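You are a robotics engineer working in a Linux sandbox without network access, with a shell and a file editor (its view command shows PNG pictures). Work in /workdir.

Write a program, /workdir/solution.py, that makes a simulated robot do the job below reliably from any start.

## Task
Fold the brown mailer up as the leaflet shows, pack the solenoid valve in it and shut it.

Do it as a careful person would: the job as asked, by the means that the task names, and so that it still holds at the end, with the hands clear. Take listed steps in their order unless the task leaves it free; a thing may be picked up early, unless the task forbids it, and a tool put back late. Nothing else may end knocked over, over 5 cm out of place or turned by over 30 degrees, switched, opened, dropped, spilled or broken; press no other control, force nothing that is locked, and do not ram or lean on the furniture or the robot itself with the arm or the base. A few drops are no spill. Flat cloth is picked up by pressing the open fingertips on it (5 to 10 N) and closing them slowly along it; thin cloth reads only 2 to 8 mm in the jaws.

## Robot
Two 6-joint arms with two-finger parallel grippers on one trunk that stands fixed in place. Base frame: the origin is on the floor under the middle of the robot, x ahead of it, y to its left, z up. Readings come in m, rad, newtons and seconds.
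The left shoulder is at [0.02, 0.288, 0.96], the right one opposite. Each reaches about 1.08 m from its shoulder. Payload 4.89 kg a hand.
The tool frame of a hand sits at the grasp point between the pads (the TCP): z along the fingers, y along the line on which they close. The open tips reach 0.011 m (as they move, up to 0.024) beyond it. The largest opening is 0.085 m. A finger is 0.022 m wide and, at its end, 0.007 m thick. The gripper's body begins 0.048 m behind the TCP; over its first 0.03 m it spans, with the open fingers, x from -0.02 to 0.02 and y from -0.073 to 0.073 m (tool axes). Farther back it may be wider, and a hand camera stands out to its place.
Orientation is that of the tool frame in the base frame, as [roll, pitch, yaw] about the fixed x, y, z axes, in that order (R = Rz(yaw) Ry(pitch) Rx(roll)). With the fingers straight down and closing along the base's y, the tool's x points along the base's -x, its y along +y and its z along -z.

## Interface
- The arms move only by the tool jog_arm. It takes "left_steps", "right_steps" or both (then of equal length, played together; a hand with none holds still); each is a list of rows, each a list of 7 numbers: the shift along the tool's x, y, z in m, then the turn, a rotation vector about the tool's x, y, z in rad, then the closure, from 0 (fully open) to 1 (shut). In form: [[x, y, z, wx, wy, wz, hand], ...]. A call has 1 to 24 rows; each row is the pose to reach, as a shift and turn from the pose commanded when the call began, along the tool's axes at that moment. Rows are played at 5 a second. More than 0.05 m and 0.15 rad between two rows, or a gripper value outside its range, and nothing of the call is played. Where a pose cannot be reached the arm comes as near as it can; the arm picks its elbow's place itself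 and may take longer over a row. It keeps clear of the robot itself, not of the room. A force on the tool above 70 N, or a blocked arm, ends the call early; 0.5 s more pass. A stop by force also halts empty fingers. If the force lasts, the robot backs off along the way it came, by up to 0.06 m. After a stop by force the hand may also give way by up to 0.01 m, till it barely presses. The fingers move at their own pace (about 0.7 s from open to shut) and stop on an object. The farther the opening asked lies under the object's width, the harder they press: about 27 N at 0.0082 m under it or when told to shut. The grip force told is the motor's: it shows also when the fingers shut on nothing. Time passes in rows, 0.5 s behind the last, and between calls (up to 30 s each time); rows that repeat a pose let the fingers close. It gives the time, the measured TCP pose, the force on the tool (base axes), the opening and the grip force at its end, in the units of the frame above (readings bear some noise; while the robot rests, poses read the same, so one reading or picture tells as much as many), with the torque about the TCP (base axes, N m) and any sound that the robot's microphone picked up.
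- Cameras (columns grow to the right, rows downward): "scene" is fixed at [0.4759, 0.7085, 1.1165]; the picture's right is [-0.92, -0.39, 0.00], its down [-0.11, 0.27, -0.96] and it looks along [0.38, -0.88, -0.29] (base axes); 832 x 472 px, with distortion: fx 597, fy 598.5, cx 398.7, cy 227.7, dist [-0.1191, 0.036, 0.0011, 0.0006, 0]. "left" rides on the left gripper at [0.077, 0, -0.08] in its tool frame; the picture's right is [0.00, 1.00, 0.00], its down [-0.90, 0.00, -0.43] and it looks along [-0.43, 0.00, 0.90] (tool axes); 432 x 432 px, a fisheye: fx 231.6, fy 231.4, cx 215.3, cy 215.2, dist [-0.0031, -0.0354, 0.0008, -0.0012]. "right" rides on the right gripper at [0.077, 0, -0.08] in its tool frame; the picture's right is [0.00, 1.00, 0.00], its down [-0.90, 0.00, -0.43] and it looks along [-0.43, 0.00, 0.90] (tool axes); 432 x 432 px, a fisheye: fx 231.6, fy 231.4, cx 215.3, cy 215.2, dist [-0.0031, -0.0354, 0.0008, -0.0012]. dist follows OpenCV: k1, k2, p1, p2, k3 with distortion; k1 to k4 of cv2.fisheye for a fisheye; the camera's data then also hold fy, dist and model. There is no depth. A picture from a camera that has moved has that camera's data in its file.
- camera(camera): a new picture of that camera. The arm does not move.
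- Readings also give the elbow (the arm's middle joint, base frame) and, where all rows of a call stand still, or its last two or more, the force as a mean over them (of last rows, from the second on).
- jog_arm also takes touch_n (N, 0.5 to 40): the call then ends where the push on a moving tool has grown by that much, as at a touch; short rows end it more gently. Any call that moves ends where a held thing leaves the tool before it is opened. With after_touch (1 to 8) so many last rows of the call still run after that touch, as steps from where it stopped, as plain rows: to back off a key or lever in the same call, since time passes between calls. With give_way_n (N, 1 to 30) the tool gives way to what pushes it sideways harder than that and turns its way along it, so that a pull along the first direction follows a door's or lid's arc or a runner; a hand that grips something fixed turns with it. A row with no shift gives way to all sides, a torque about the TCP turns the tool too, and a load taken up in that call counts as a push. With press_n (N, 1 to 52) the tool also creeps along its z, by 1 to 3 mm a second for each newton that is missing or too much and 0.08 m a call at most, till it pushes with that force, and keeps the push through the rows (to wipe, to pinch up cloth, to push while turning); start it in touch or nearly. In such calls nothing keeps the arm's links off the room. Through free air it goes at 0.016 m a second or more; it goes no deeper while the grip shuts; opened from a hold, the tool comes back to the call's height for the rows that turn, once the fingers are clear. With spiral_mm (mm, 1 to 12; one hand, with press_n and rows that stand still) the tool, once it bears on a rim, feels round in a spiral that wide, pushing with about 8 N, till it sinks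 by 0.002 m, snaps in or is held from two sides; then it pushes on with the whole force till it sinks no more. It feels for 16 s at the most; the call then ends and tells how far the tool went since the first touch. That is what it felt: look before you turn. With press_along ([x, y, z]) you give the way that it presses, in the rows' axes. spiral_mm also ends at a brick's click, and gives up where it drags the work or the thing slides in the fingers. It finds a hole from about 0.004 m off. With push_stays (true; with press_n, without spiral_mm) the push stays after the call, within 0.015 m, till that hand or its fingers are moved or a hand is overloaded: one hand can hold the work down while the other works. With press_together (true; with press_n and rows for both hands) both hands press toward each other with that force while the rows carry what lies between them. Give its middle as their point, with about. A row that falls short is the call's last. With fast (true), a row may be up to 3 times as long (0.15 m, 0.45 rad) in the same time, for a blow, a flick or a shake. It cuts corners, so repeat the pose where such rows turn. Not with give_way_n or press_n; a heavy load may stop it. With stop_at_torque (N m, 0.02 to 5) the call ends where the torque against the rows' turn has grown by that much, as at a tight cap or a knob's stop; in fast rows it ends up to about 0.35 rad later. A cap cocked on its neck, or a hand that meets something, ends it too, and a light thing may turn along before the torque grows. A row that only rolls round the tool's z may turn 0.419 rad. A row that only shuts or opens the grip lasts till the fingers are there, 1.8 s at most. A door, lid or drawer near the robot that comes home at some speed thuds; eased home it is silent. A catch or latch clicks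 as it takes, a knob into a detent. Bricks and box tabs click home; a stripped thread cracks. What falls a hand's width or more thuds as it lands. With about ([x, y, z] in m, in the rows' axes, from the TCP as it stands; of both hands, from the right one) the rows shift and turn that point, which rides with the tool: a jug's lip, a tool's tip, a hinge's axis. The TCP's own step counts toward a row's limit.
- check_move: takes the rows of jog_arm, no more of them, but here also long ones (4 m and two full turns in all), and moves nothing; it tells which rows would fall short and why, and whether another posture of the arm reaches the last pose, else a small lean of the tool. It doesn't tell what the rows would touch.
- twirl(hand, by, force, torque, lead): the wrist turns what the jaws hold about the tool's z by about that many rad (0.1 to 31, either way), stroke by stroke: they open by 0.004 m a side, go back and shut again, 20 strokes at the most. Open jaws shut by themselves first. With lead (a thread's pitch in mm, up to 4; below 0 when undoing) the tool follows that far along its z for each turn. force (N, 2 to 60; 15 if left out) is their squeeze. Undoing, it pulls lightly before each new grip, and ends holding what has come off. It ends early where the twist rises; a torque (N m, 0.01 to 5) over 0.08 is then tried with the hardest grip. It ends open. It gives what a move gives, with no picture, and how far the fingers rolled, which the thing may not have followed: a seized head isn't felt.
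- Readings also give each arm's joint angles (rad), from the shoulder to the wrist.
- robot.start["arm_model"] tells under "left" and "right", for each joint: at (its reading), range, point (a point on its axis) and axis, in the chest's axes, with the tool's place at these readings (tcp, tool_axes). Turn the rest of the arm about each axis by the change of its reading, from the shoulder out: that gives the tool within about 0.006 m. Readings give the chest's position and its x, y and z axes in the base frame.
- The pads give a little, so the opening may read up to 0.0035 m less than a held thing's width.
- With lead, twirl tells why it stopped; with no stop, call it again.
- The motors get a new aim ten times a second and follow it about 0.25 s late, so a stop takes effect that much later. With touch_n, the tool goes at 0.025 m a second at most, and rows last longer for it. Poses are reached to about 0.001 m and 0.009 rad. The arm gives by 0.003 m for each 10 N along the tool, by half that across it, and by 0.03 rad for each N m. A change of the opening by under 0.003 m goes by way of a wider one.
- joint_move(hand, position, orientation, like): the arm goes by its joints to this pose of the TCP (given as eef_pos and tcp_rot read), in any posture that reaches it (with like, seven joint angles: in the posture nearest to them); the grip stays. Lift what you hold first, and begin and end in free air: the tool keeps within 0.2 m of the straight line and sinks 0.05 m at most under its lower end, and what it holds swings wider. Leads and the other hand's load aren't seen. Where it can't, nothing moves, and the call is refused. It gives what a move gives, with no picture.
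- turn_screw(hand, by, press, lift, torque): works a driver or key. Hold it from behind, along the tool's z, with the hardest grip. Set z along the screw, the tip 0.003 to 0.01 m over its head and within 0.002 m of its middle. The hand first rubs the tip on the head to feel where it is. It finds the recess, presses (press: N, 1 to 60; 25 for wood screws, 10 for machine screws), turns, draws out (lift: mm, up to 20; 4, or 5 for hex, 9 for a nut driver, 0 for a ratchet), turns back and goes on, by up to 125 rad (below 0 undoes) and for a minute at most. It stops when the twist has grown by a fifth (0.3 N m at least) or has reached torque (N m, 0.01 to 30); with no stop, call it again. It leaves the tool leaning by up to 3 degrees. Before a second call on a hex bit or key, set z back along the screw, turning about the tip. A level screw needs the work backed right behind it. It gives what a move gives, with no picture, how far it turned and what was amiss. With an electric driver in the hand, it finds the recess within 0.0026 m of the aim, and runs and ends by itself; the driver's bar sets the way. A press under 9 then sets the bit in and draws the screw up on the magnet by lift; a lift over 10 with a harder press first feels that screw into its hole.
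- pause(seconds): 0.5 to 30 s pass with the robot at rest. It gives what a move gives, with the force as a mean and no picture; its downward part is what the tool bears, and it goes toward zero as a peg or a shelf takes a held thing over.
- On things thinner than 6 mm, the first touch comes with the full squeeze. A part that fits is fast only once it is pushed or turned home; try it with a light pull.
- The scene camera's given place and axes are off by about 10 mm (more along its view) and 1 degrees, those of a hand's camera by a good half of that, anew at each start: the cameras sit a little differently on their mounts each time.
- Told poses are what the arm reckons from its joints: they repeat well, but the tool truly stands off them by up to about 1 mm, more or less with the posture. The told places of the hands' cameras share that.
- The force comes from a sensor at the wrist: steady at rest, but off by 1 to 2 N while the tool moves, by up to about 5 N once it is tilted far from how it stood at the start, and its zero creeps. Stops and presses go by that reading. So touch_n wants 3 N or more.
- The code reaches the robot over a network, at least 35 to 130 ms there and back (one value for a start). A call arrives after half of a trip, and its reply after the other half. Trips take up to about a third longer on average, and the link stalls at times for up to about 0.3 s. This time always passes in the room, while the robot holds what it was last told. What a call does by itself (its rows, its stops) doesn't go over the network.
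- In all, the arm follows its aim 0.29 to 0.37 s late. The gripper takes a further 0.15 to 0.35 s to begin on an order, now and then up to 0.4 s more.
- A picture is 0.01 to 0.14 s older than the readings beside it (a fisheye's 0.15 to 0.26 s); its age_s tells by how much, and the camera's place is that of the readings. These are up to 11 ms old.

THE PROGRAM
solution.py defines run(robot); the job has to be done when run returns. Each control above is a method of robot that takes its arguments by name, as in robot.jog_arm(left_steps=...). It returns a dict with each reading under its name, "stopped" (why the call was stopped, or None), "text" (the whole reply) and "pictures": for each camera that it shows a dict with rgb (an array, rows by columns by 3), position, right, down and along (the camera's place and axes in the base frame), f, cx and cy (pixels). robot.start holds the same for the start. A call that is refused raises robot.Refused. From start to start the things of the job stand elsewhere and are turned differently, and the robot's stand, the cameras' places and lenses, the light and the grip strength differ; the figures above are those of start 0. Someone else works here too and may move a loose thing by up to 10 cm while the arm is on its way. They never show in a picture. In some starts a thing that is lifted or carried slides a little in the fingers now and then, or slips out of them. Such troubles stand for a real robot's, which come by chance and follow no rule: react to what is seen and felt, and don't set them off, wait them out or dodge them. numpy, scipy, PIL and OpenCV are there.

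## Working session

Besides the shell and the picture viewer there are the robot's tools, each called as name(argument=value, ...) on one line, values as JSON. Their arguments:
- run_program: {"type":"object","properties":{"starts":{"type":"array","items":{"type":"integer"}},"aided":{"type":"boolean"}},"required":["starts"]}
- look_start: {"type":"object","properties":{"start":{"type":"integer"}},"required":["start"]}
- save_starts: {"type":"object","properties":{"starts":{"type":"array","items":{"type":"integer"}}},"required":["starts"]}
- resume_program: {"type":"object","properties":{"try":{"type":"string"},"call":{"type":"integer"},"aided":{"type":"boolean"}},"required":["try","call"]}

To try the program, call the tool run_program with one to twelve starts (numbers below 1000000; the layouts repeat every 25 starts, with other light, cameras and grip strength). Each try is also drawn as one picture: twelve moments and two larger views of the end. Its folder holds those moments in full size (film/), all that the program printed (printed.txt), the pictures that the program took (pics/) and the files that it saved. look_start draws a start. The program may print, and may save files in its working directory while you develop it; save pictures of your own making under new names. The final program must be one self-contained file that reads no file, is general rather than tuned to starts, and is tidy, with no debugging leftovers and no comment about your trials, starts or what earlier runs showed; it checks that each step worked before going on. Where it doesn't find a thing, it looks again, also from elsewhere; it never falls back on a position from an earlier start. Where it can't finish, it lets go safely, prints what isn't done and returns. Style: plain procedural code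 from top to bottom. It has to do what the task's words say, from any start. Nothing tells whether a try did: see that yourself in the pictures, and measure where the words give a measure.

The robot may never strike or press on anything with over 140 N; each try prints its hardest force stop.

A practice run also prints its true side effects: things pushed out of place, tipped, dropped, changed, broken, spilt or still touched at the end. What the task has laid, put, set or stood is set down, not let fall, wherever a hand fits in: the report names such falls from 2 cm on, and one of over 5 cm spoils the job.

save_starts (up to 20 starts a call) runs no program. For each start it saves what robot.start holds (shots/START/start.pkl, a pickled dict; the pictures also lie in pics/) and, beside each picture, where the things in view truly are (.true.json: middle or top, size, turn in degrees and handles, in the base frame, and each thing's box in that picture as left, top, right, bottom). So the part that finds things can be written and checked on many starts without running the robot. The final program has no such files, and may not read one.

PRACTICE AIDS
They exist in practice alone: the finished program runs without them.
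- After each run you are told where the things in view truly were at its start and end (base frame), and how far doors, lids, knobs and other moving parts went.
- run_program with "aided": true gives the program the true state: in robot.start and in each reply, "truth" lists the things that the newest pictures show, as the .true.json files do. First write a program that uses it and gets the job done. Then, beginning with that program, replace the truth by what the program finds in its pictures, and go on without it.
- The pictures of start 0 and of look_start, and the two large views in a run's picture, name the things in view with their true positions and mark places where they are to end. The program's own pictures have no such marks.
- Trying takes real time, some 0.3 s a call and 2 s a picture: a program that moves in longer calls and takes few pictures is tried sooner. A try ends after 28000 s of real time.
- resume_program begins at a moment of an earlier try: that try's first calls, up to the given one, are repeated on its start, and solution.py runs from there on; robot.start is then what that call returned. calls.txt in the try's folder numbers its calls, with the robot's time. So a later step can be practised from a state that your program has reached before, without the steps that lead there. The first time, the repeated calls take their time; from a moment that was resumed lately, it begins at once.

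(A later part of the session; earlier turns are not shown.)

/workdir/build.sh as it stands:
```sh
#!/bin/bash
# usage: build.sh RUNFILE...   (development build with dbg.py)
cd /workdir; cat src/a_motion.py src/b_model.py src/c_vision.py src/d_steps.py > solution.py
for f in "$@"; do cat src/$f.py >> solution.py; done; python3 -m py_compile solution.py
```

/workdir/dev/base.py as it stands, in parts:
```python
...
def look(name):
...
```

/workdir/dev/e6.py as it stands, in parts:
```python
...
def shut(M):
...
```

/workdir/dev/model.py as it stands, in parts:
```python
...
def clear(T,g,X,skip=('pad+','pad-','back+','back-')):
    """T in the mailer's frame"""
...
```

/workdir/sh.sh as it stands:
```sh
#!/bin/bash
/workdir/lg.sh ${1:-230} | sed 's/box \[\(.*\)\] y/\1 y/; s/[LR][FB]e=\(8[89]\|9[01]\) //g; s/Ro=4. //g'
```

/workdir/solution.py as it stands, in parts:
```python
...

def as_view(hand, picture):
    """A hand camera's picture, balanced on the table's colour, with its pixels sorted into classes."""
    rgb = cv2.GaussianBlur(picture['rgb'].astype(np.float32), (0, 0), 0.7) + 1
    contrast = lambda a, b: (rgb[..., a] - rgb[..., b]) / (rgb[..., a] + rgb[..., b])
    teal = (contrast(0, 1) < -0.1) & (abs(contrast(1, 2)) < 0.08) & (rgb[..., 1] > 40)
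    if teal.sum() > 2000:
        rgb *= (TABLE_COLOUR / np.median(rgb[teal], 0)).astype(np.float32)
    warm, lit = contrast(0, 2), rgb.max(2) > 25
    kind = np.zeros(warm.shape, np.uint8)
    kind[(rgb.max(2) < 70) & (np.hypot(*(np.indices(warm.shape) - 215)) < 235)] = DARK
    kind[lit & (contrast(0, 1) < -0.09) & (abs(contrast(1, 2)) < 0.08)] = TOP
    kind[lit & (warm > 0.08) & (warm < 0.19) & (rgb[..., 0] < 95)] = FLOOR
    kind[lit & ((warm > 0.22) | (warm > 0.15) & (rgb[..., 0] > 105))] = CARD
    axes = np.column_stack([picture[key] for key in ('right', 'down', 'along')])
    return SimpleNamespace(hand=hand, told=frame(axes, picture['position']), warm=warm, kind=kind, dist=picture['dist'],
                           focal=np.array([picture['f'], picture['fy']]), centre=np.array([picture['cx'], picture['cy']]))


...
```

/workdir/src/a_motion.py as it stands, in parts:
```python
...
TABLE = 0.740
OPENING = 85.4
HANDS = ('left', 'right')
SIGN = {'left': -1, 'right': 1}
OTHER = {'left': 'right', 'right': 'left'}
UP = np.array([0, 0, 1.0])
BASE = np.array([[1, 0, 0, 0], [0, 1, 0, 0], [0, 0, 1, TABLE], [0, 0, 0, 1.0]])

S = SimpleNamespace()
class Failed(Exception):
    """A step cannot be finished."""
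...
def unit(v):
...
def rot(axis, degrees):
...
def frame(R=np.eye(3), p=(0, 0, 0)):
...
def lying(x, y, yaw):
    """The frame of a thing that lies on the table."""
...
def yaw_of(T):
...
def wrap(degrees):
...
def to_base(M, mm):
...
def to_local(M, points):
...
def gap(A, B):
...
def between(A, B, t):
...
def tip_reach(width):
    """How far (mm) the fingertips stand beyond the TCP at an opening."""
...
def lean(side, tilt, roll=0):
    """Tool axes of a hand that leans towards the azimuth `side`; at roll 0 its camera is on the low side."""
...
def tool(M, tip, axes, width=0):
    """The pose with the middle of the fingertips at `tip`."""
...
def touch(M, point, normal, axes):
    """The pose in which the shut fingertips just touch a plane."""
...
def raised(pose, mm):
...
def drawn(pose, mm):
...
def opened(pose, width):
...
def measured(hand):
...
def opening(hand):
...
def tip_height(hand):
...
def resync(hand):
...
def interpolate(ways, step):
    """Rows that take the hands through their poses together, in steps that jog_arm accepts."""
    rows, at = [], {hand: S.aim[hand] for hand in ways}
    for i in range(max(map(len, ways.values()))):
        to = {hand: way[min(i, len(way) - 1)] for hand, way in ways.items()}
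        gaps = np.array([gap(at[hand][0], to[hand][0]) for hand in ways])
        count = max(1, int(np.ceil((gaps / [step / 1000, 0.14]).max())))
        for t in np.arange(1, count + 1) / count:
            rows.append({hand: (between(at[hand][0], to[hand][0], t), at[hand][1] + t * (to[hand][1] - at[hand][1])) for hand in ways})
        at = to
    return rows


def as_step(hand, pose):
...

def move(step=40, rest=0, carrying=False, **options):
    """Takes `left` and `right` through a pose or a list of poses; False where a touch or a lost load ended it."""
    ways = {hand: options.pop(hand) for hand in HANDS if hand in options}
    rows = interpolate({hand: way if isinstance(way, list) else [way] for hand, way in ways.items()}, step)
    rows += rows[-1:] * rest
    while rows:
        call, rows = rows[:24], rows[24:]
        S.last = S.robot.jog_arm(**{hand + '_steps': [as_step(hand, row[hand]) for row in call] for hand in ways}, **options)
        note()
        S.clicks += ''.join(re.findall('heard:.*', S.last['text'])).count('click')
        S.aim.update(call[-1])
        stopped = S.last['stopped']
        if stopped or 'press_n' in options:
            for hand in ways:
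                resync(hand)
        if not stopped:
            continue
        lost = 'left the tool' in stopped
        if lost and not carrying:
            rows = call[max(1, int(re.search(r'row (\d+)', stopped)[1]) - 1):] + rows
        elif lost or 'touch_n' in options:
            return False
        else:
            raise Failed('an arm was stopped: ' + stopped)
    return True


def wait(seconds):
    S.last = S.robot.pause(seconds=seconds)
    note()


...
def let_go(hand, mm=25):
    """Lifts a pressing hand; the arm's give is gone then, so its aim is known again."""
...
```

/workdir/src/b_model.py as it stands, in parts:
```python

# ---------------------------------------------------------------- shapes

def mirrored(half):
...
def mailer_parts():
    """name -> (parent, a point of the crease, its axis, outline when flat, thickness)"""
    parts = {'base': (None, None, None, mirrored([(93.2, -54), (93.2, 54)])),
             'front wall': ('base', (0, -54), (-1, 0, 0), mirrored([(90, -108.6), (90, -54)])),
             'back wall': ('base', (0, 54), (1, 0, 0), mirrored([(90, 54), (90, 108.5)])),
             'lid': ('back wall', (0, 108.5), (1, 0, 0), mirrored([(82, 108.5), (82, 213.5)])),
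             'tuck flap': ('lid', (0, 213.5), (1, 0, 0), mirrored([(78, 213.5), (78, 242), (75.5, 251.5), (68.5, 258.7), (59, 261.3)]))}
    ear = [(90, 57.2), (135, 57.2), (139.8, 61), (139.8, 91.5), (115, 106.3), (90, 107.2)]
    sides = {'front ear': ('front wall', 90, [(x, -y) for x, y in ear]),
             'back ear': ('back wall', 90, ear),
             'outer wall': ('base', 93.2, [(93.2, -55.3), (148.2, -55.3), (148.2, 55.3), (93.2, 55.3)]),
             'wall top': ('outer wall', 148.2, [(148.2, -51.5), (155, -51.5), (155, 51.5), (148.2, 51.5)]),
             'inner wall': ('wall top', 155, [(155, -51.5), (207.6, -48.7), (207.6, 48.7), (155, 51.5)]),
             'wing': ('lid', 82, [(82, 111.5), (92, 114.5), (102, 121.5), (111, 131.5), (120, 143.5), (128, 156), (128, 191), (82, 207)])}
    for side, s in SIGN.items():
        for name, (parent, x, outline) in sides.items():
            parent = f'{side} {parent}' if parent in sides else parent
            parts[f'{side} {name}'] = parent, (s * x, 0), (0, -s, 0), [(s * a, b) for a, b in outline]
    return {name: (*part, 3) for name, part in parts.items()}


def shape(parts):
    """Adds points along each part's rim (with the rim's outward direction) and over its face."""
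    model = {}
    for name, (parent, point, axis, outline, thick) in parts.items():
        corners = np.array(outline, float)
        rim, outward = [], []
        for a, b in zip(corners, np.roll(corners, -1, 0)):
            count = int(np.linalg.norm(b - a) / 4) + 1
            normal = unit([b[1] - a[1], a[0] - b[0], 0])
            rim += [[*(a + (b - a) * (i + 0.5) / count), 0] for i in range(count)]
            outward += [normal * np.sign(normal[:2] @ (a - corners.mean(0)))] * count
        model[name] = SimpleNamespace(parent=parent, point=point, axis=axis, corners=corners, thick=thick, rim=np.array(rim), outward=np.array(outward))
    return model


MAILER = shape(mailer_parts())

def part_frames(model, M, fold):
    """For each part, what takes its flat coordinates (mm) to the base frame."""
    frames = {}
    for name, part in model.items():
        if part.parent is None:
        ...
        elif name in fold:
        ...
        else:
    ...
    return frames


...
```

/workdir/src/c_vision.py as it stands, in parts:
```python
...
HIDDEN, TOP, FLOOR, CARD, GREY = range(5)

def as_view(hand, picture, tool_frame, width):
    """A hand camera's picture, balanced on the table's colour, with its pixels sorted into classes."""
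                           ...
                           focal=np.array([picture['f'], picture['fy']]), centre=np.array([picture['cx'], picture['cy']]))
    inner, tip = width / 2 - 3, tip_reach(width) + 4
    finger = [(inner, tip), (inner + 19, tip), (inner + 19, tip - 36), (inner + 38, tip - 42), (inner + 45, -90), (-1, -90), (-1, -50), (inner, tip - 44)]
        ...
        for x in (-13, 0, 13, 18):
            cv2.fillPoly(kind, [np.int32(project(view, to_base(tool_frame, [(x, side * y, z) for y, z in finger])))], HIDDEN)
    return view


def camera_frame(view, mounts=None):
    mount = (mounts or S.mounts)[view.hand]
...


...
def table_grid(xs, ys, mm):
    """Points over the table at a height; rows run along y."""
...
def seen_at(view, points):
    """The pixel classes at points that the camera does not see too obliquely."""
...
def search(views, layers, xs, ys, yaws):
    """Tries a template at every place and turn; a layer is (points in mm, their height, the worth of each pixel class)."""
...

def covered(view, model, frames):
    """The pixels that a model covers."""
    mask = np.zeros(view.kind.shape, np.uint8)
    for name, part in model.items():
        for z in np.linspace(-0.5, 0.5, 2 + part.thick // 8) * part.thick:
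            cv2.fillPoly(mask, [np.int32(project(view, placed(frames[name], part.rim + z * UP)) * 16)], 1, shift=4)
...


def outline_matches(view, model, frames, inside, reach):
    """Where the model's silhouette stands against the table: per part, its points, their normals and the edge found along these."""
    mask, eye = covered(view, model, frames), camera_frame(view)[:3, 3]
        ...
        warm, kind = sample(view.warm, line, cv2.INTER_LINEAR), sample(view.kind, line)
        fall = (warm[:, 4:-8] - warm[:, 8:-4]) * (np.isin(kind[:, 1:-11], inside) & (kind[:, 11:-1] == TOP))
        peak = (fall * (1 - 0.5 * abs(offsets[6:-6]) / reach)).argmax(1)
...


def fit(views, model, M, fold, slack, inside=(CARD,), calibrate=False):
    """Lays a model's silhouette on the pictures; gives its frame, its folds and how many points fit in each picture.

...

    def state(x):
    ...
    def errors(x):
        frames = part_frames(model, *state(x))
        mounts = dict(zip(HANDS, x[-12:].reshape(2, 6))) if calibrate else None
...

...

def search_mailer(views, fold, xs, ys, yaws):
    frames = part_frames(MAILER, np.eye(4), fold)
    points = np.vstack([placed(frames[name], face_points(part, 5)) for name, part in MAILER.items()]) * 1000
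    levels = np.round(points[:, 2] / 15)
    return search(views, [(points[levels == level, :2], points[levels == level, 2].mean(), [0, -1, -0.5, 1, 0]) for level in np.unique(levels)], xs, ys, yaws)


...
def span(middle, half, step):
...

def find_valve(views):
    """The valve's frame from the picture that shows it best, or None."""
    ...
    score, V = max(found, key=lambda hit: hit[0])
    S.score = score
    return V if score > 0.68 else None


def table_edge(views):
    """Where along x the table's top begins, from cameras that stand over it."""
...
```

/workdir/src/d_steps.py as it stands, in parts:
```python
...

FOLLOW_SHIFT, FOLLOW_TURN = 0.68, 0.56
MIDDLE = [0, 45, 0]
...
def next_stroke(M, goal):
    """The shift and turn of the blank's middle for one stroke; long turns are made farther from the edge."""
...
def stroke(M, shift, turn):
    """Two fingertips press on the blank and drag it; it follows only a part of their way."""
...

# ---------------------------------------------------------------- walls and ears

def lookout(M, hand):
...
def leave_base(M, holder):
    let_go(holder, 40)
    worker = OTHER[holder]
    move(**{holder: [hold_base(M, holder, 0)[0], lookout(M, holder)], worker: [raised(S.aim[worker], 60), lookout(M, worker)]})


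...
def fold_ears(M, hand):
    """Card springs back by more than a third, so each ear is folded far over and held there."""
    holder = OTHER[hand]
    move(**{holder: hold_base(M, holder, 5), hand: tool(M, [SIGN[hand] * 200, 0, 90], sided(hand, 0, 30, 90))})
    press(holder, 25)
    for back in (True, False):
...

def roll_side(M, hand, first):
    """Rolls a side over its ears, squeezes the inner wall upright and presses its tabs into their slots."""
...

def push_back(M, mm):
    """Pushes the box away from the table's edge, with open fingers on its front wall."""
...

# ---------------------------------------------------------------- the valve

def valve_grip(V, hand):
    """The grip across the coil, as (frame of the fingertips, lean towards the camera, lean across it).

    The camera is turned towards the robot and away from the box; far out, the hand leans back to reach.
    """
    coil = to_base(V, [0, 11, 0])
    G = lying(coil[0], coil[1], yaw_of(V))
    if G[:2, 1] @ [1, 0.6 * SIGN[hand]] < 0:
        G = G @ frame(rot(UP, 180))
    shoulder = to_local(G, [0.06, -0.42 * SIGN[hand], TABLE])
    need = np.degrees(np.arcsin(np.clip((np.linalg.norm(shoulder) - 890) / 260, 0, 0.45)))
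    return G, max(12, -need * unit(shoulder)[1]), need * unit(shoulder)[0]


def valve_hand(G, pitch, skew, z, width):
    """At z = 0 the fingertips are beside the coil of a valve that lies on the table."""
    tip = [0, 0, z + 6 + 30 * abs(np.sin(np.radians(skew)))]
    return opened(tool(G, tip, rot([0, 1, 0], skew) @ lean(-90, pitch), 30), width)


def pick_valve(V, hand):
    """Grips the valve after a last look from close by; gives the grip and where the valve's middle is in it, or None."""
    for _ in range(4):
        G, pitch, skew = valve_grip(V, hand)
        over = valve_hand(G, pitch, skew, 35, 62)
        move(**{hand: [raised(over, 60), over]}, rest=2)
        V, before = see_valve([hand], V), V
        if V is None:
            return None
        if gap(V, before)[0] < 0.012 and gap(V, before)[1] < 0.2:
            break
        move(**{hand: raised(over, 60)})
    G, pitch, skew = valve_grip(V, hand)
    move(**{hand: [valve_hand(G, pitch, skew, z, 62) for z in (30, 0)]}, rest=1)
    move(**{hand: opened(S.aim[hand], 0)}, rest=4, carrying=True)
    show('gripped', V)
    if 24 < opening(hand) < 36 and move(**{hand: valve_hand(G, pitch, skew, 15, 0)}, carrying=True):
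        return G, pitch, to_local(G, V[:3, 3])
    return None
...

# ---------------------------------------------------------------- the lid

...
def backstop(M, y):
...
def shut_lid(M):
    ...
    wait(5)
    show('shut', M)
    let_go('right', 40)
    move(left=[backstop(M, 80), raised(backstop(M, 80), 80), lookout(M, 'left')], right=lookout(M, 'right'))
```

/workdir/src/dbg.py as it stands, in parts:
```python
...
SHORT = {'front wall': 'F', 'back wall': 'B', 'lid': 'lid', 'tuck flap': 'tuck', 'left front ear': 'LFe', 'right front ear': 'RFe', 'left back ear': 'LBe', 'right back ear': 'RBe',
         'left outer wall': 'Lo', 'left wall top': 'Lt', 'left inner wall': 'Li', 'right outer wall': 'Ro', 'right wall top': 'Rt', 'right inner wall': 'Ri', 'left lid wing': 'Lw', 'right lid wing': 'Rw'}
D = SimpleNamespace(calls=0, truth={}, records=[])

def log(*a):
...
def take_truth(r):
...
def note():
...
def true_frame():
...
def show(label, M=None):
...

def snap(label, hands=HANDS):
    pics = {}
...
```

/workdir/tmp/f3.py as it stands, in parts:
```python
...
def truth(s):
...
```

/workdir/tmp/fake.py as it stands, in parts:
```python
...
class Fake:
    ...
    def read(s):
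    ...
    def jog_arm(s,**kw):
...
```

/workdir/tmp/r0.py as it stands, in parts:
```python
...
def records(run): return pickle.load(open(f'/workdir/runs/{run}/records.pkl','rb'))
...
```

```bash
cd /workdir && python3 - <<'EOF'
s=open('src/a_motion.py').read()
s=s.replace("count = max(1, int(np.ceil((gaps / [step / 1000, 0.14]).max())))","count = max(1, int(np.ceil((gaps / [step / 1000, 0.14]).max() - 0.01)))")
a=s.index("def move("); b=s.index("def wait(")
s=s[:a]+'''def move(step=40, rest=0, carrying=False, **options):
    """Takes `left` and `right` through a pose or a list of poses; False where a touch or a lost load ended it."""
    ways = {hand: options.pop(hand) for hand in HANDS if hand in options}
    rows = interpolate({hand: way if isinstance(way, list) else [way] for hand, way in ways.items()}, step)
    rows += rows[-1:] * rest
    while rows:
        rows = interpolate({hand: [row[hand] for row in rows] for hand in ways}, step)
        call, rows = rows[:24], rows[24:]
        S.last = S.robot.jog_arm(**{hand + '_steps': [as_step(hand, row[hand]) for row in call] for hand in ways}, **options)
        note()
        S.clicks += ''.join(re.findall('heard:.*', S.last['text'])).count('click')
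        S.aim.update(call[-1])
        stopped = S.last['stopped']
        for hand in ways:
            if stopped or 'press_n' in options or hand + ' hand out of reach' in S.last['text']:
                resync(hand)
        if not stopped:
            continue
        lost = 'left the tool' in stopped
        if lost and not carrying:
            rows = call[max(1, int(re.search(r'row (\\d+)', stopped)[1]) - 1):] + rows
        elif lost or 'touch_n' in options:
            return False
        else:
            raise Failed('an arm was stopped: ' + stopped)
    return True


'''+s[b:]
open('src/a_motion.py','w').write(s)

s=open('src/c_vision.py').read()
s=s.replace("def find_valve(views):","def find_valve(views, enough=0.63):").replace("    S.score = score\n    return V if score > 0.68 else None","    log('valve score %.2f' % score)\n    return V if score > enough else None")
s=s.replace("def as_view(hand, picture, tool_frame, width):","def as_view(hand, picture):").replace("inner, tip = width / 2 - 3, tip_reach(width) + 4","inner, tip = opening(hand) / 2 - 3, tip_reach(opening(hand)) + 4").replace("to_base(tool_frame, [","to_base(measured(hand), [")
s=s.replace("def camera_frame(",'''def look(hands=HANDS):
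    views = []
    for hand in hands:
        S.last = S.robot.camera(camera=hand)
        views.append(as_view(hand, S.last['pictures'][hand]))
        keep(hand)
    return views


def camera_frame(''')
s=s.replace("def covered(view, model, frames):\n    \"\"\"The pixels that a model covers.\"\"\"","def covered(view, frames):\n    \"\"\"The pixels that the mailer covers.\"\"\"")
s=s.replace("in model.items()","in MAILER.items()").replace("for z in np.linspace(-0.5, 0.5, 2 + part.thick // 8) * part.thick:","for z in (-THICK / 2, THICK / 2):").replace("part.thick","THICK")
s=s.replace("def outline_matches(view, model, frames, inside, reach):","def agreement(views, M, fold):\n    frames = part_frames(M, fold)\n    return sum(np.array([0, -1, -1, 1, -0.5])[view.kind[covered(view, frames) > 0]].sum() for view in views)\n\n\ndef outline_matches(view, frames, reach):")
s=s.replace("covered(view, model, frames)","covered(view, frames)").replace("np.isin(kind[:, 1:-11], inside)","(kind[:, 1:-11] == CARD)").replace("Where the model's silhouette","Where the mailer's silhouette").replace("Lays a model's silhouette","Lays the mailer's silhouette")
s=s.replace("def fit(views, model, M, fold, slack, inside=(CARD,), calibrate=False):","def fit(views, M, fold, slack, calibrate=False):").replace("part_frames(model, *state(x))","part_frames(*state(x))").replace("outline_matches(view, model, part_frames(*state(x)), inside, reach)","outline_matches(view, part_frames(*state(x)), reach)").replace("part_frames(MAILER, np.eye(4), fold)","part_frames(np.eye(4), fold)")
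s=s.replace("def search_mailer(views, fold, xs, ys, yaws):","def search_mailer(views, fold):").replace("""    return search(views, [(points[levels == level, :2], points[levels == level, 2].mean(), [0, -1, -0.5, 1, 0]) for level in np.unique(levels)], xs, ys, yaws)""","""    layers = [(points[levels == level, :2], points[levels == level, 2].mean(), [0, -1, -0.5, 1, 0]) for level in np.unique(levels)]
    return search(views, layers, np.arange(0.5, 1.05, 0.005), np.arange(-0.45, 0.45, 0.005), range(0, 360, 5))""")
open('src/c_vision.py','w').write(s)

s=open('src/b_model.py').read()
s=s.replace("# ---------------------------------------------------------------- shapes\n","# ---------------------------------------------------------------- the mailer's shape\n\nTHICK = 3\n\n").replace(", outline when flat, thickness)",", outline when flat)").replace("    return {name: (*part, 3) for name, part in parts.items()}","    return parts")
s=s.replace("(parent, point, axis, outline, thick)","(parent, point, axis, outline)").replace(" thick=thick,","").replace("def part_frames(model, M, fold):","def part_frames(M, fold):").replace("for name, part in model.items():\n        if part.parent","for name, part in MAILER.items():\n        if part.parent").replace("part.thick","THICK").replace("rim (with the rim's outward direction) and over its face.","rim, with the rim's outward direction.")
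open('src/b_model.py','w').write(s)

s=open('src/d_steps.py').read()
a=s.index("def push_back"); b=s.index("# ---------------------------------------------------------------- the lid")
s=s[:a]+'''# ---------------------------------------------------------------- the valve

def valve_grip(V):
    """The grip across the coil: the frame of the fingertips, and the hand's lean towards its camera and across that.

    The camera is turned towards the robot and away from the box; far out, the hand leans back to reach.
    """
    G = lying(*to_base(V, [0, 11, 0])[:2], yaw_of(V))
    if G[:2, 1] @ [1, 0.6] < 0:
        G = G @ frame(rot(UP, 180))
    shoulder = to_local(G, RIGHT_SHOULDER)
    need = np.degrees(np.arcsin(np.clip((np.linalg.norm(shoulder) - 890) / 260, 0, 0.45)))
    pitch, skew = max(15, -need * unit(shoulder)[1]), need * unit(shoulder)[0]
    return SimpleNamespace(frame=G, pitch=pitch, skew=skew, height=6 + 30 * abs(np.sin(np.radians(skew))), middle=to_local(G, V[:3, 3]))


def valve_hand(grip, G, z, width=0, skew=0):
    """The hand with the valve's underside `z` above the table."""
    return opened(tool(G, [0, 0, z + grip.height], rot([0, 1, 0], skew) @ lean(-90, grip.pitch), 30), width)


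def pick_valve(V):
    """Grips and lifts the valve after a last look from close by; gives the grip, or None."""
    at = lambda z, width=62: valve_hand(grip, grip.frame, z, width, grip.skew)
    for _ in range(4):
        grip = valve_grip(V)
        move(right=[at(130), at(35)], rest=2)
        V, before = find_valve(look(['right']), 0.5), V
        if V is not None and gap(V, before)[0] < 0.012 and gap(V, before)[1] < 0.2:
            break
        move(right=at(130))
        if V is None:
            return None
    else:
        return None
    grip = valve_grip(V)
    move(right=at(30))
    if move(right=at(0), touch_n=10):
        move(right=at(0, 0), rest=4, carrying=True)
        show('gripped', V)
        S.carrying = 24 < opening('right') < 36
        if S.carrying and move(right=at(15, 0), carrying=True):
            return grip
    S.carrying = False
    move(right=opened(S.aim['right'], 62), rest=3)
    move(right=at(130))
    return None


def put_valve(grip, G, way, floor):
    """Carries the valve along `way` and sets it down at G, on a floor that high; False if it slipped out."""
    at = lambda z, width=0: valve_hand(grip, G, floor + z, width)
    arrived = move(right=way + [at(14)], step=25, carrying=True) and opening('right') > 24
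    if arrived:
        move(right=at(-4), touch_n=4, carrying=True)
        show('set down', G)
    move(right=opened(S.aim['right'], 50), rest=3)
    S.carrying = False
    resync('right')
    move(right=raised(S.aim['right'], 130 - tip_height('right')))
    return arrived


'''+s[b:]
s=s.replace('''# ---------------------------------------------------------------- walls and ears
''','''def drag(M, shift):
    """One fingertip presses on the base and drags the mailer, however far it is folded."""
    at = lambda z: touch(M, [0, 5, z], UP, lean(-90, 14))
    down = (at(0)[0][:3, :3].T @ -UP).tolist()
    move(right=[at(130), at(60), at(5)])
    move(right=at(5), rest=4, press_n=20, press_along=down)
    move(right=(frame(p=shift / FOLLOW_ONE) @ S.aim['right'][0], 1), step=10, press_n=20, press_along=down)
    let_go('right', 130)


# ---------------------------------------------------------------- walls and ears
''').replace("FOLLOW_SHIFT, FOLLOW_TURN = 0.68, 0.56","FOLLOW_SHIFT, FOLLOW_TURN, FOLLOW_ONE = 0.68, 0.56, 0.8")
s=s.replace("""    let_go(holder, 40)
    move(**{h: [raised(S.aim[h], 40), lookout(M, h)] for h in HANDS})
""","""    let_go(holder, 40)
    move(**{h: [raised(S.aim[h], 40), lookout(M, h)] for h in HANDS})
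    return S.clicks > clicks
""").replace("""    holder = OTHER[hand]
    if first:
        hold_ears""","""    holder, clicks = OTHER[hand], S.clicks
    if first:
        hold_ears""")
s=s.replace("""    show('shut', M)
    let_go('right', 40)
    move(left=[backstop(M, 80), raised(backstop(M, 80), 80), lookout(M, 'left')], right=lookout(M, 'right'))
""","""    show('shut', M)
    tucked = tip_height('right') < 58
    let_go('right', 40)
    move(left=[backstop(M, 80), raised(backstop(M, 80), 80), lookout(M, 'left')], right=lookout(M, 'right'))
    wait(5)
    return tucked
""")
open('src/d_steps.py','w').write(s)
s=open('src/a_motion.py').read()
s=s.replace("BASE = np.array([[1, 0, 0, 0], [0, 1, 0, 0], [0, 0, 1, TABLE], [0, 0, 0, 1.0]])\n","RIGHT_SHOULDER = np.array([0.06, -0.42, TABLE])\n")
open('src/a_motion.py','w').write(s)
EOF
cat > src/e_run.py <<'EOF'


# ---------------------------------------------------------------- finding things

def overview(x, y, height, turn=0, apart=140, tilt=0):
    """Pictures from both hands, held over a place on the table."""
    F = lying(min(x, 0.76), np.clip(y, -0.12, 0.12), -90)
    move(**{hand: tool(F, [SIGN[hand] * apart, 0, height], lean(turn - 90, tilt)) for hand in HANDS}, rest=1)
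    return look()


def find_mailer(views):
    """Searches the whole table, from other places too if need be."""
    for x, y in ((0.72, 0), (0.68, -0.12), (0.68, 0.12), (None, None)):
        score, M = search_mailer(views, S.fold)
        M, _, counts = fit(views, M, S.fold, {})
        log('search %.2f' % score, counts)
        if score > 0.7 and sum(counts) > 80:
            return M
        if x is not None:
            views = overview(x, y, 290)
    raise Failed('the mailer is not to be seen')


def take_bearings():
    """Finds the blank and the table's edge; the blank's outline also tells how the cameras sit on the hands."""
    views = [as_view(hand, S.last['pictures'][hand]) for hand in HANDS]
    for _ in range(3):
        M = find_mailer(views)
        x, y, _ = to_base(M, MIDDLE)
        S.views = overview(x, y, 70, 0, 110, 20) + overview(x, y, 170, -75) + overview(x, y, 170, 75) + overview(x, y, 270)
        S.mailer, _, counts = fit(S.views, M, {}, {}, calibrate=True)
        S.edge, views = table_edge(S.views), S.views[-2:]
        compare('bearings', counts, S.edge)
        if min(counts) > 70 and S.edge is not None:
            return
    raise Failed('the blank and the edge of the table could not be measured')


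def seek_valve(views):
    """The valve's frame; where the pictures do not show it, the right hand looks along the table."""
    for x, y in ((0.74, -0.36), (0.88, -0.36), (0.74, -0.52), (0.74, -0.18), (None, None)):
        V = find_valve(views)
        if V is not None:
            return V
        if x is not None:
            move(right=tool(lying(x, y, -90), [0, 0, 260], lean(-90, 10), 62), rest=1)
            views = look(['right'])
    raise Failed('the valve is not to be seen')


def survey(expected):
    """Measures where the mailer lies and how far the parts in `expected` are folded."""
    for _ in range(3):
        move(**{hand: lookout(S.mailer, hand) for hand in HANDS}, rest=1)
        S.views = look()
        guess = {**S.fold, **expected}
        slack = {name: 8 if name in expected else 4 for name in guess}
        M, fold, counts = fit(S.views, S.mailer, guess, slack)
        for name in expected:
            scores = {angle: agreement(S.views, M, {**fold, name: angle}) for angle in range(0, 125, 5)}
            best = max(scores, key=scores.get)
            log('   scan', name, round(fold[name]), best, scores[best] - agreement(S.views, M, fold))
            if scores[best] > agreement(S.views, M, fold) + 250:
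                M, fold, counts = fit(S.views, M, {**fold, name: best}, slack)
        if sum(counts) > 80 and gap(M, S.mailer)[0] < 0.012:
            S.mailer, S.fold = M, fold
            compare('survey', counts, expected)
            return
        S.mailer = M if sum(counts) > 80 else find_mailer(S.views)
    raise Failed('the mailer could not be measured')


# ---------------------------------------------------------------- the job

AT_EDGE, CLEAR_OF_EDGE = 0.030, 0.065


def sweep(M, goal):
    """Points that the blank's rim passes on its way to the goal."""
    rim = np.vstack([part.rim for part in MAILER.values()])[::4] - MIDDLE
    start, end = (T @ frame(p=np.divide(MIDDLE, 1000)) for T in (M, goal))
    return np.vstack([to_base(between(start, end, t), rim) for t in np.linspace(0, 1, 20)])


def move_valve_aside():
    """Sets the valve down on a free spot if it lies in the blank's way."""
    swept = sweep(S.mailer, lying(S.edge + AT_EDGE, 0, -90))
    room = lambda point: np.linalg.norm(swept[:, :2] - point[:2], axis=1).min()
    patch = table_grid(span(0, 0.06, 0.015), span(0, 0.06, 0.015), 0)
    free = lambda point: np.any([seen_at(view, patch + [*point, 0]) == TOP for view in S.views], 0).all()
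    spots = [np.array([x, y]) for x in S.edge + np.arange(0.10, 0.25, 0.03) for y in np.arange(-0.34, -0.62, -0.02)]
    spots = [spot for spot in spots if room(spot) > 0.11 and free(spot)]
    views = S.views
    for _ in range(4):
        V = seek_valve(views)
        log('valve room %.3f' % room(V[:2, 3]), len(spots))
        if room(V[:2, 3]) > 0.075 or not spots:
            return
        G = lying(*min(spots, key=lambda spot: np.linalg.norm(spot - [S.edge + 0.14, -0.34])), -90)
        move(left=raised(lookout(lying(S.edge + 0.1, 0.1, -90), 'left'), 80))
        grip = pick_valve(V)
        if grip and put_valve(grip, G, [valve_hand(grip, G, 15)], 0):
            return
        views = look(['right'])
    raise Failed('the valve could not be moved out of the way')


def bring_blank_to_edge():
    goal = lying(S.edge + AT_EDGE, 0, -90)
    for _ in range(16):
        views = overview(*to_base(S.mailer, MIDDLE)[:2], 200)
        S.mailer = M = find_mailer(views)
        compare('slide')
        if abs(M[0, 3] - goal[0, 3]) < 0.003 and abs(M[1, 3]) < 0.015 and abs(wrap(yaw_of(M) + 90)) < 1.6:
            return
        shift, turn = next_stroke(M, goal)
        stroke(M, shift, turn)
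        S.mailer = frame(p=shift) @ M
    raise Failed('the blank does not slide to the edge')


def shift_mailer(from_edge):
    """Keeps the middle of the base at that distance from the table's edge."""
    if max(S.fold.values(), default=0) < 15 and abs(wrap(yaw_of(S.mailer) + 90)) > 5:
        bring_blank_to_edge()
    for _ in range(5):
        x, y = S.edge + from_edge - S.mailer[0, 3], -S.mailer[1, 3]
        if abs(x) < 0.008 and abs(y) < 0.04:
            return
        shift = np.array([x, y * (abs(y) > 0.02), 0])
        drag(S.mailer, shift)
        S.mailer = frame(p=shift) @ S.mailer
        survey({})
    raise Failed('the mailer does not slide into place')


def withdraw():
    """Sets down what is carried, opens the fingers a little and lifts both hands clear."""
    for hand in HANDS:
        resync(hand)
    if S.carrying:
        move(right=raised(S.aim['right'], -tip_height('right')), touch_n=4, carrying=True)
        S.carrying = False
    move(**{hand: opened(S.aim[hand], min(opening(hand) + 20, OPENING)) for hand in HANDS}, rest=4)
    move(**{hand: drawn(S.aim[hand], 50) for hand in HANDS}, rest=2)
    for hand in HANDS:
        resync(hand)
    move(**{hand: raised(S.aim[hand], max(0, 230 - tip_height(hand))) for hand in HANDS})


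def fold_step(action, hands, from_edge, expected, short):
    """Repeats an action until it tells of no fault and the folds are seen within `short` degrees of the expected ones."""
    for _ in range(3):
        shift_mailer(from_edge)
        try:
            sound = action(S.mailer, *hands) is not False
        except Failed:
            withdraw()
            sound = False
        survey(expected)
        if sound and all(S.fold[name] > angle - short for name, angle in expected.items()):
            return
    raise Failed('it did not stay folded: ' + ', '.join(expected))


def valve_is_inside():
    """Looks into the box for the valve's grey coil."""
    move(right=tool(S.mailer, [0, 15, 130], lean(-90, 22), 62), rest=1)
    inside = to_base(S.mailer, np.moveaxis(np.mgrid[-80:81:2, -46:47:2, 28:29], 0, -1)[:, :, 0])
    area = 4 * (seen_at(look(['right'])[0], inside) == GREY).sum()
    log('coil area', area)
    return area > 400


def pack_valve():
    for _ in range(5):
        shift_mailer(CLEAR_OF_EDGE)
        grip = pick_valve(seek_valve(S.views))
        if grip:
            G = S.mailer @ frame(p=[0, -grip.middle[1] / 1000, 0])
            way = [valve_hand(grip, G @ frame(p=[x, 0, 0]), z) for x, z in ((0.19, 15), (0.15, 72), (0, 72))]
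            put_valve(grip, G, way, THICK)
        packed = valve_is_inside()
        survey({})
        if packed:
            return
    raise Failed('the valve did not get into the box')


def run(robot):
    S.robot, S.last, S.clicks, S.carrying, S.fold = robot, robot.start, 0, False, {}
    S.aim = {hand: (measured(hand), 1 - opening(hand) / OPENING) for hand in HANDS}
    S.mounts = {hand: np.zeros(6) for hand in HANDS}
    to_do = ['folding the mailer up', 'packing the valve', 'shutting the lid']
    try:
        take_bearings()
        move_valve_aside()
        bring_blank_to_edge()
        fold_step(fold_back_wall, [], AT_EDGE, {'back wall': 75}, 13)
        fold_step(fold_front_wall, [], AT_EDGE, {'front wall': 76}, 13)
        for hand in HANDS:
            fold_step(fold_ears, [hand], AT_EDGE, {hand + ' front ear': 89, hand + ' back ear': 89}, 18)
        for hand in HANDS:
            fold_step(raise_side, [hand], AT_EDGE, {hand + ' outer wall': 46}, 10)
        for hand in HANDS:
            fold_step(roll_side, [hand], AT_EDGE, {hand + ' outer wall': 90, hand + ' wall top': 88, hand + ' inner wall': 91, 'front wall': 88, 'back wall': 88}, 20)
        to_do.pop(0)
        pack_valve()
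        to_do.pop(0)
        for hand in HANDS:
            fold_step(fold_wing, [hand], CLEAR_OF_EDGE, {hand + ' wing': 93}, 12)
        fold_step(crease_flap, [], CLEAR_OF_EDGE, {'lid': 24, 'tuck flap': 54}, 14)
        fold_step(shut_lid, [], CLEAR_OF_EDGE, {'lid': 91, 'tuck flap': 90}, 6)
        print('The mailer is folded, packed and shut.')
    except (Failed, robot.Refused) as trouble:
        print(f'Not done: {", ".join(to_do)} ({trouble}).')
        try:
            withdraw()
        except (Failed, robot.Refused) as trouble:
            print(f'The hands could not be lifted clear ({trouble}).')
EOF
python3 - <<'EOF'
s=open('/workdir/src/d_steps.py').read()
s=s.replace("def roll_side(M, hand, first):","def roll_side(M, hand):").replace("    holder, clicks = OTHER[hand], S.clicks\n","    holder, clicks, first = OTHER[hand], S.clicks, hand == HANDS[0]\n")
open('/workdir/src/d_steps.py','w').write(s)
s=open('/workdir/src/dbg.py').read()
s=s[:s.index("def snap(")]+'''def keep(hand):
    D.calls += 1
    if D.last_look != D.calls - 1:
        D.truth = {}
    D.last_look = D.calls
    take_truth(S.last)
    D.records.append(dict(call=D.calls, hand=hand, last={k: v for k, v in S.last.items() if k != 'pictures'}, pic=S.last['pictures'][hand],
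                          fold=dict(S.fold), mailer=getattr(S, 'mailer', None), edge=getattr(S, 'edge', None), mounts=dict(S.mounts)))


def compare(label, *more):
    s = f"[{D.calls} {S.last.get('clock', 0):.0f}s] == {label} at {S.mailer[0, 3] - S.edge if S.edge else 0:.3f},{S.mailer[1, 3]:.3f},{yaw_of(S.mailer):.1f}"
    if 'brown mailer' in D.truth:
        T = true_frame()
        s += ' err %.1f,%.1f,%.1f' % (*to_local(T, S.mailer[:3, 3])[:2], wrap(yaw_of(S.mailer) - yaw_of(T)))
    for n, a in S.fold.items():
        k = n.replace(' wing', ' lid wing')
        t = D.truth.get('brown mailer ' + k)
        if more and isinstance(more[-1], dict) and n in more[-1] or t and abs(t['now'] - a) > 6:
            s += f" {SHORT[k]}={a:.0f}" + (f"/{t['now']:.0f}" if t else '')
    log(s, *[m for m in more if not isinstance(m, dict)])


_run = run


def run(robot):
    try:
        _run(robot)
    finally:
        pickle.dump(D.records, open('records.pkl', 'wb'))
'''
s=s.replace("records=[])","records=[], last_look=-9)")
open('/workdir/src/dbg.py','w').write(s)
EOF
cd /workdir; ./build.sh e_run dbg; python3 -m pyflakes solution.py 2>/dev/null | head
```

```text
(no output)
```

run_program(starts=[5,15], aided=true)

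```text
start 5: the program crashed; ended at 3 s after 2 calls; force stops 0; side effects: none; picture: runs/035_start5/film.png
truly, at the start (base frame, m): brown mailer middle [0.745, 0.013, 0.741], turned -48.0 degrees; solenoid valve middle [0.851, -0.205, 0.753], turned -155.0 degrees; brown mailer inside top [0.748, 0.016, 0.743], turned -48.0 degrees; brown mailer left back ear middle [0.728, 0.151, 0.741], turned to 0.0 degrees (shut 90.0, open 0.0); brown mailer left lid wing middle [0.797, 0.197, 0.741], turned to 0.0 degrees (shut 90.0, open 0.0); brown mailer left inner wall middle [0.623, 0.149, 0.741], turned to 0.0 degrees (shut 90.0, open 0.0); brown mailer left wall top middle [0.643, 0.126, 0.741], turned to 0.0 degrees (shut 90.0, open 0.0); brown mailer left outer wall middle [0.664, 0.103, 0.741], turned to -0.0 degrees (shut 90.0, open 0.0); brown mailer right front ear middle [0.761, -0.125, 0.741], turned to -0.0 degrees (shut 90.0, open 0.0); brown mailer lid middle [0.865, 0.121, 0.741], turned to -0.0 degrees (shut 90.0, open 0.0); brown mailer front wall middle [0.684, -0.041, 0.741], turned to 0.0 degrees (shut 90.0, open 0.0); brown mailer back wall middle [0.805, 0.068, 0.741], turned to -0.0 degrees (shut 90.0, open 0.0); brown mailer left front ear middle [0.609, 0.044, 0.741], turned to -0.0 degrees (shut 90.0, open 0.0); brown mailer tuck flap middle [0.921, 0.172, 0.741], turned to -0.0 degrees (shut 90.0, open 0.0); brown mailer right outer wall middle [0.826, -0.077, 0.741], turned to -0.0 degrees (shut 90.0, open 0.0); brown mailer right wall top middle [0.846, -0.1, 0.741], turned to 0.0 degrees (shut 90.0, open 0.0)
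truly, at the end (base frame, m): brown mailer middle [0.745, 0.013, 0.741], turned -48.0 degrees; solenoid valve middle [0.851, -0.205, 0.753], turned -155.0 degrees; brown mailer inside top [0.748, 0.016, 0.743], turned -48.0 degrees; brown mailer left back ear middle [0.728, 0.151, 0.741], turned to 0.0 degrees (shut 90.0, open 0.0); brown mailer left lid wing middle [0.797, 0.197, 0.741], turned to 0.0 degrees (shut 90.0, open 0.0); brown mailer right front ear middle [0.761, -0.125, 0.741], turned to -0.0 degrees (shut 90.0, open 0.0); brown mailer front wall middle [0.684, -0.041, 0.741], turned to 0.0 degrees (shut 90.0, open 0.0); brown mailer right outer wall middle [0.826, -0.077, 0.741], turned to -0.0 degrees (shut 90.0, open 0.0); brown mailer right wall top middle [0.846, -0.1, 0.741], turned to 0.0 degrees (shut 90.0, open 0.0); brown mailer left outer wall middle [0.664, 0.103, 0.741], turned to -0.0 degrees (shut 90.0, open 0.0); brown mailer back wall middle [0.805, 0.068, 0.741], turned to -0.0 degrees (shut 90.0, open 0.0); brown mailer left wall top middle [0.643, 0.126, 0.741], turned to 0.0 degrees (shut 90.0, open 0.0); brown mailer lid middle [0.865, 0.121, 0.741], turned to -0.0 degrees (shut 90.0, open 0.0); brown mailer left inner wall middle [0.623, 0.149, 0.741], turned to 0.0 degrees (shut 90.0, open 0.0); brown mailer right inner wall middle [0.866, -0.122, 0.741], turned to 0.0 degrees (shut 90.0, open 0.0); brown mailer right back ear middle [0.88, -0.018, 0.741], turned to 0.0 degrees (shut 90.0, open 0.0)
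truly, parts that move: brown mailer left back ear turns from 90 (shut) to 0 (open) degrees: 0 at the start, 0 to 0 on the way, 0 at the end; brown mailer left lid wing turns from 90 (shut) to 0 (open) degrees: 0 at the start, 0 to 0 on the way, 0 at the end; brown mailer left inner wall turns from 90 (shut) to 0 (open) degrees: 0 at the start, 0 to 0 on the way, 0 at the end; brown mailer left wall top turns from 90 (shut) to 0 (open) degrees: 0 at the start, 0 to 0 on the way, 0 at the end; brown mailer left outer wall turns from 90 (shut) to 0 (open) degrees: -0 at the start, -0 to -0 on the way, -0 at the end; brown mailer right front ear turns from 90 (shut) to 0 (open) degrees: -0 at the start, -0 to -0 on the way, -0 at the end; brown mailer lid turns from 90 (shut) to 0 (open) degrees: -0 at the start, -0 to -0 on the way, -0 at the end; brown mailer front wall turns from 90 (shut) to 0 (open) degrees: 0 at the start, 0 to 0 on the way, 0 at the end
Traceback (most recent call last):
  File "solution.py", line 1150, in run
    _run(robot)
    ~~~~^^^^^^^
  File "solution.py", line 1039, in run
    take_bearings()
    ~~~~~~~~~~~~~^^
  File "solution.py", line 873, in take_bearings
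    S.views = overview(x, y, 70, 0, 110, 20) + overview(x, y, 170, -75) + overview(x, y, 170, 75) + overview(x, y, 270)
              ~~~~~~~~^^^^^^^^^^^^^^^^^^^^^^
  File "solution.py", line 851, in overview
    return look()
  File "solution.py", line 297, in look
    views.append(as_view(hand, S.last['pictures'][hand]))
                 ~~~~~~~^^^^^^^^^^^^^^^^^^^^^^^^^^^^^^^^
  File "solution.py", line 285, in as_view
    inner, tip = opening(hand) / 2 - 3, tip_reach(opening(hand)) + 4
                 ~~~~~~~^^^^^^
  File "solution.py", line 122, in opening
    return S.last[hand + '_width'] * 1000
           ~~~~~~^^^^^^^^^^^^^^^^^
KeyError: 'left_width'

start 15: the program crashed; ended at 3 s after 2 calls; force stops 0; side effects: none; picture: runs/035_start15/film.png
truly, at the start (base frame, m): brown mailer middle [0.848, -0.051, 0.741], turned 136.0 degrees; solenoid valve middle [0.919, -0.31, 0.753], turned 30.0 degrees; brown mailer inside top [0.846, -0.054, 0.743], turned 136.0 degrees; brown mailer right inner wall middle [0.718, 0.076, 0.741], turned to 0.0 degrees (shut 90.0, open 0.0); brown mailer right wall top middle [0.74, 0.055, 0.741], turned to 0.0 degrees (shut 90.0, open 0.0); brown mailer right back ear middle [0.711, -0.029, 0.741], turned to 0.0 degrees (shut 90.0, open 0.0); brown mailer tuck flap middle [0.682, -0.221, 0.741], turned to -0.0 degrees (shut 90.0, open 0.0); brown mailer right outer wall middle [0.762, 0.034, 0.741], turned to -0.0 degrees (shut 90.0, open 0.0); brown mailer right lid wing middle [0.662, -0.096, 0.741], turned to 0.0 degrees (shut 90.0, open 0.0); brown mailer right front ear middle [0.823, 0.086, 0.741], turned to -0.0 degrees (shut 90.0, open 0.0); brown mailer lid middle [0.736, -0.166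, 0.741], turned to -0.0 degrees (shut 90.0, open 0.0); brown mailer left lid wing middle [0.808, -0.238, 0.741], turned to 0.0 degrees (shut 90.0, open 0.0); brown mailer back wall middle [0.791, -0.109, 0.741], turned to -0.0 degrees (shut 90.0, open 0.0)
truly, at the end (base frame, m): brown mailer middle [0.848, -0.051, 0.741], turned 136.0 degrees; solenoid valve middle [0.919, -0.31, 0.753], turned 30.0 degrees; brown mailer inside top [0.846, -0.054, 0.743], turned 136.0 degrees; brown mailer right outer wall middle [0.762, 0.034, 0.741], turned to -0.0 degrees (shut 90.0, open 0.0); brown mailer right wall top middle [0.74, 0.055, 0.741], turned to 0.0 degrees (shut 90.0, open 0.0); brown mailer lid middle [0.736, -0.166, 0.741], turned to -0.0 degrees (shut 90.0, open 0.0); brown mailer right inner wall middle [0.718, 0.076, 0.741], turned to 0.0 degrees (shut 90.0, open 0.0); brown mailer right back ear middle [0.711, -0.029, 0.741], turned to 0.0 degrees (shut 90.0, open 0.0); brown mailer left lid wing middle [0.808, -0.238, 0.741], turned to 0.0 degrees (shut 90.0, open 0.0); brown mailer tuck flap middle [0.682, -0.221, 0.741], turned to -0.0 degrees (shut 90.0, open 0.0); brown mailer back wall middle [0.791, -0.109, 0.741], turned to -0.0 degrees (shut 90.0, open 0.0); brown mailer right front ear middle [0.823, 0.086, 0.741], turned to -0.0 degrees (shut 90.0, open 0.0); brown mailer left back ear middle [0.874, -0.187, 0.741], turned to 0.0 degrees (shut 90.0, open 0.0); brown mailer right lid wing middle [0.662, -0.096, 0.741], turned to 0.0 degrees (shut 90.0, open 0.0); brown mailer front wall middle [0.905, 0.007, 0.741], turned to 0.0 degrees (shut 90.0, open 0.0); brown mailer left outer wall middle [0.935, -0.135, 0.741], turned to -0.0 degrees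 (shut 90.0, open 0.0)
truly, parts that move: brown mailer right inner wall turns from 90 (shut) to 0 (open) degrees: 0 at the start, 0 to 0 on the way, 0 at the end; brown mailer right wall top turns from 90 (shut) to 0 (open) degrees: 0 at the start, 0 to 0 on the way, 0 at the end; brown mailer right back ear turns from 90 (shut) to 0 (open) degrees: 0 at the start, 0 to 0 on the way, 0 at the end; brown mailer tuck flap turns from 90 (shut) to 0 (open) degrees: -0 at the start, -0 to -0 on the way, -0 at the end; brown mailer right outer wall turns from 90 (shut) to 0 (open) degrees: -0 at the start, -0 to -0 on the way, -0 at the end; brown mailer right lid wing turns from 90 (shut) to 0 (open) degrees: 0 at the start, 0 to 0 on the way, 0 at the end; brown mailer right front ear turns from 90 (shut) to 0 (open) degrees: -0 at the start, -0 to -0 on the way, -0 at the end; brown mailer lid turns from 90 (shut) to 0 (open) degrees: -0 at the start, -0 to -0 on the way, -0 at the end
Traceback (most recent call last):
  File "solution.py", line 1150, in run
    _run(robot)
    ~~~~^^^^^^^
  File "solution.py", line 1039, in run
    take_bearings()
    ~~~~~~~~~~~~~^^
  File "solution.py", line 873, in take_bearings
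    S.views = overview(x, y, 70, 0, 110, 20) + overview(x, y, 170, -75) + overview(x, y, 170, 75) + overview(x, y, 270)
              ~~~~~~~~^^^^^^^^^^^^^^^^^^^^^^
  File "solution.py", line 851, in overview
    return look()
  File "solution.py", line 297, in look
    views.append(as_view(hand, S.last['pictures'][hand]))
                 ~~~~~~~^^^^^^^^^^^^^^^^^^^^^^^^^^^^^^^^
  File "solution.py", line 285, in as_view
    inner, tip = opening(hand) / 2 - 3, tip_reach(opening(hand)) + 4
                 ~~~~~~~^^^^^^
  File "solution.py", line 122, in opening
    return S.last[hand + '_width'] * 1000
           ~~~~~~^^^^^^^^^^^^^^^^^
KeyError: 'left_width'
```

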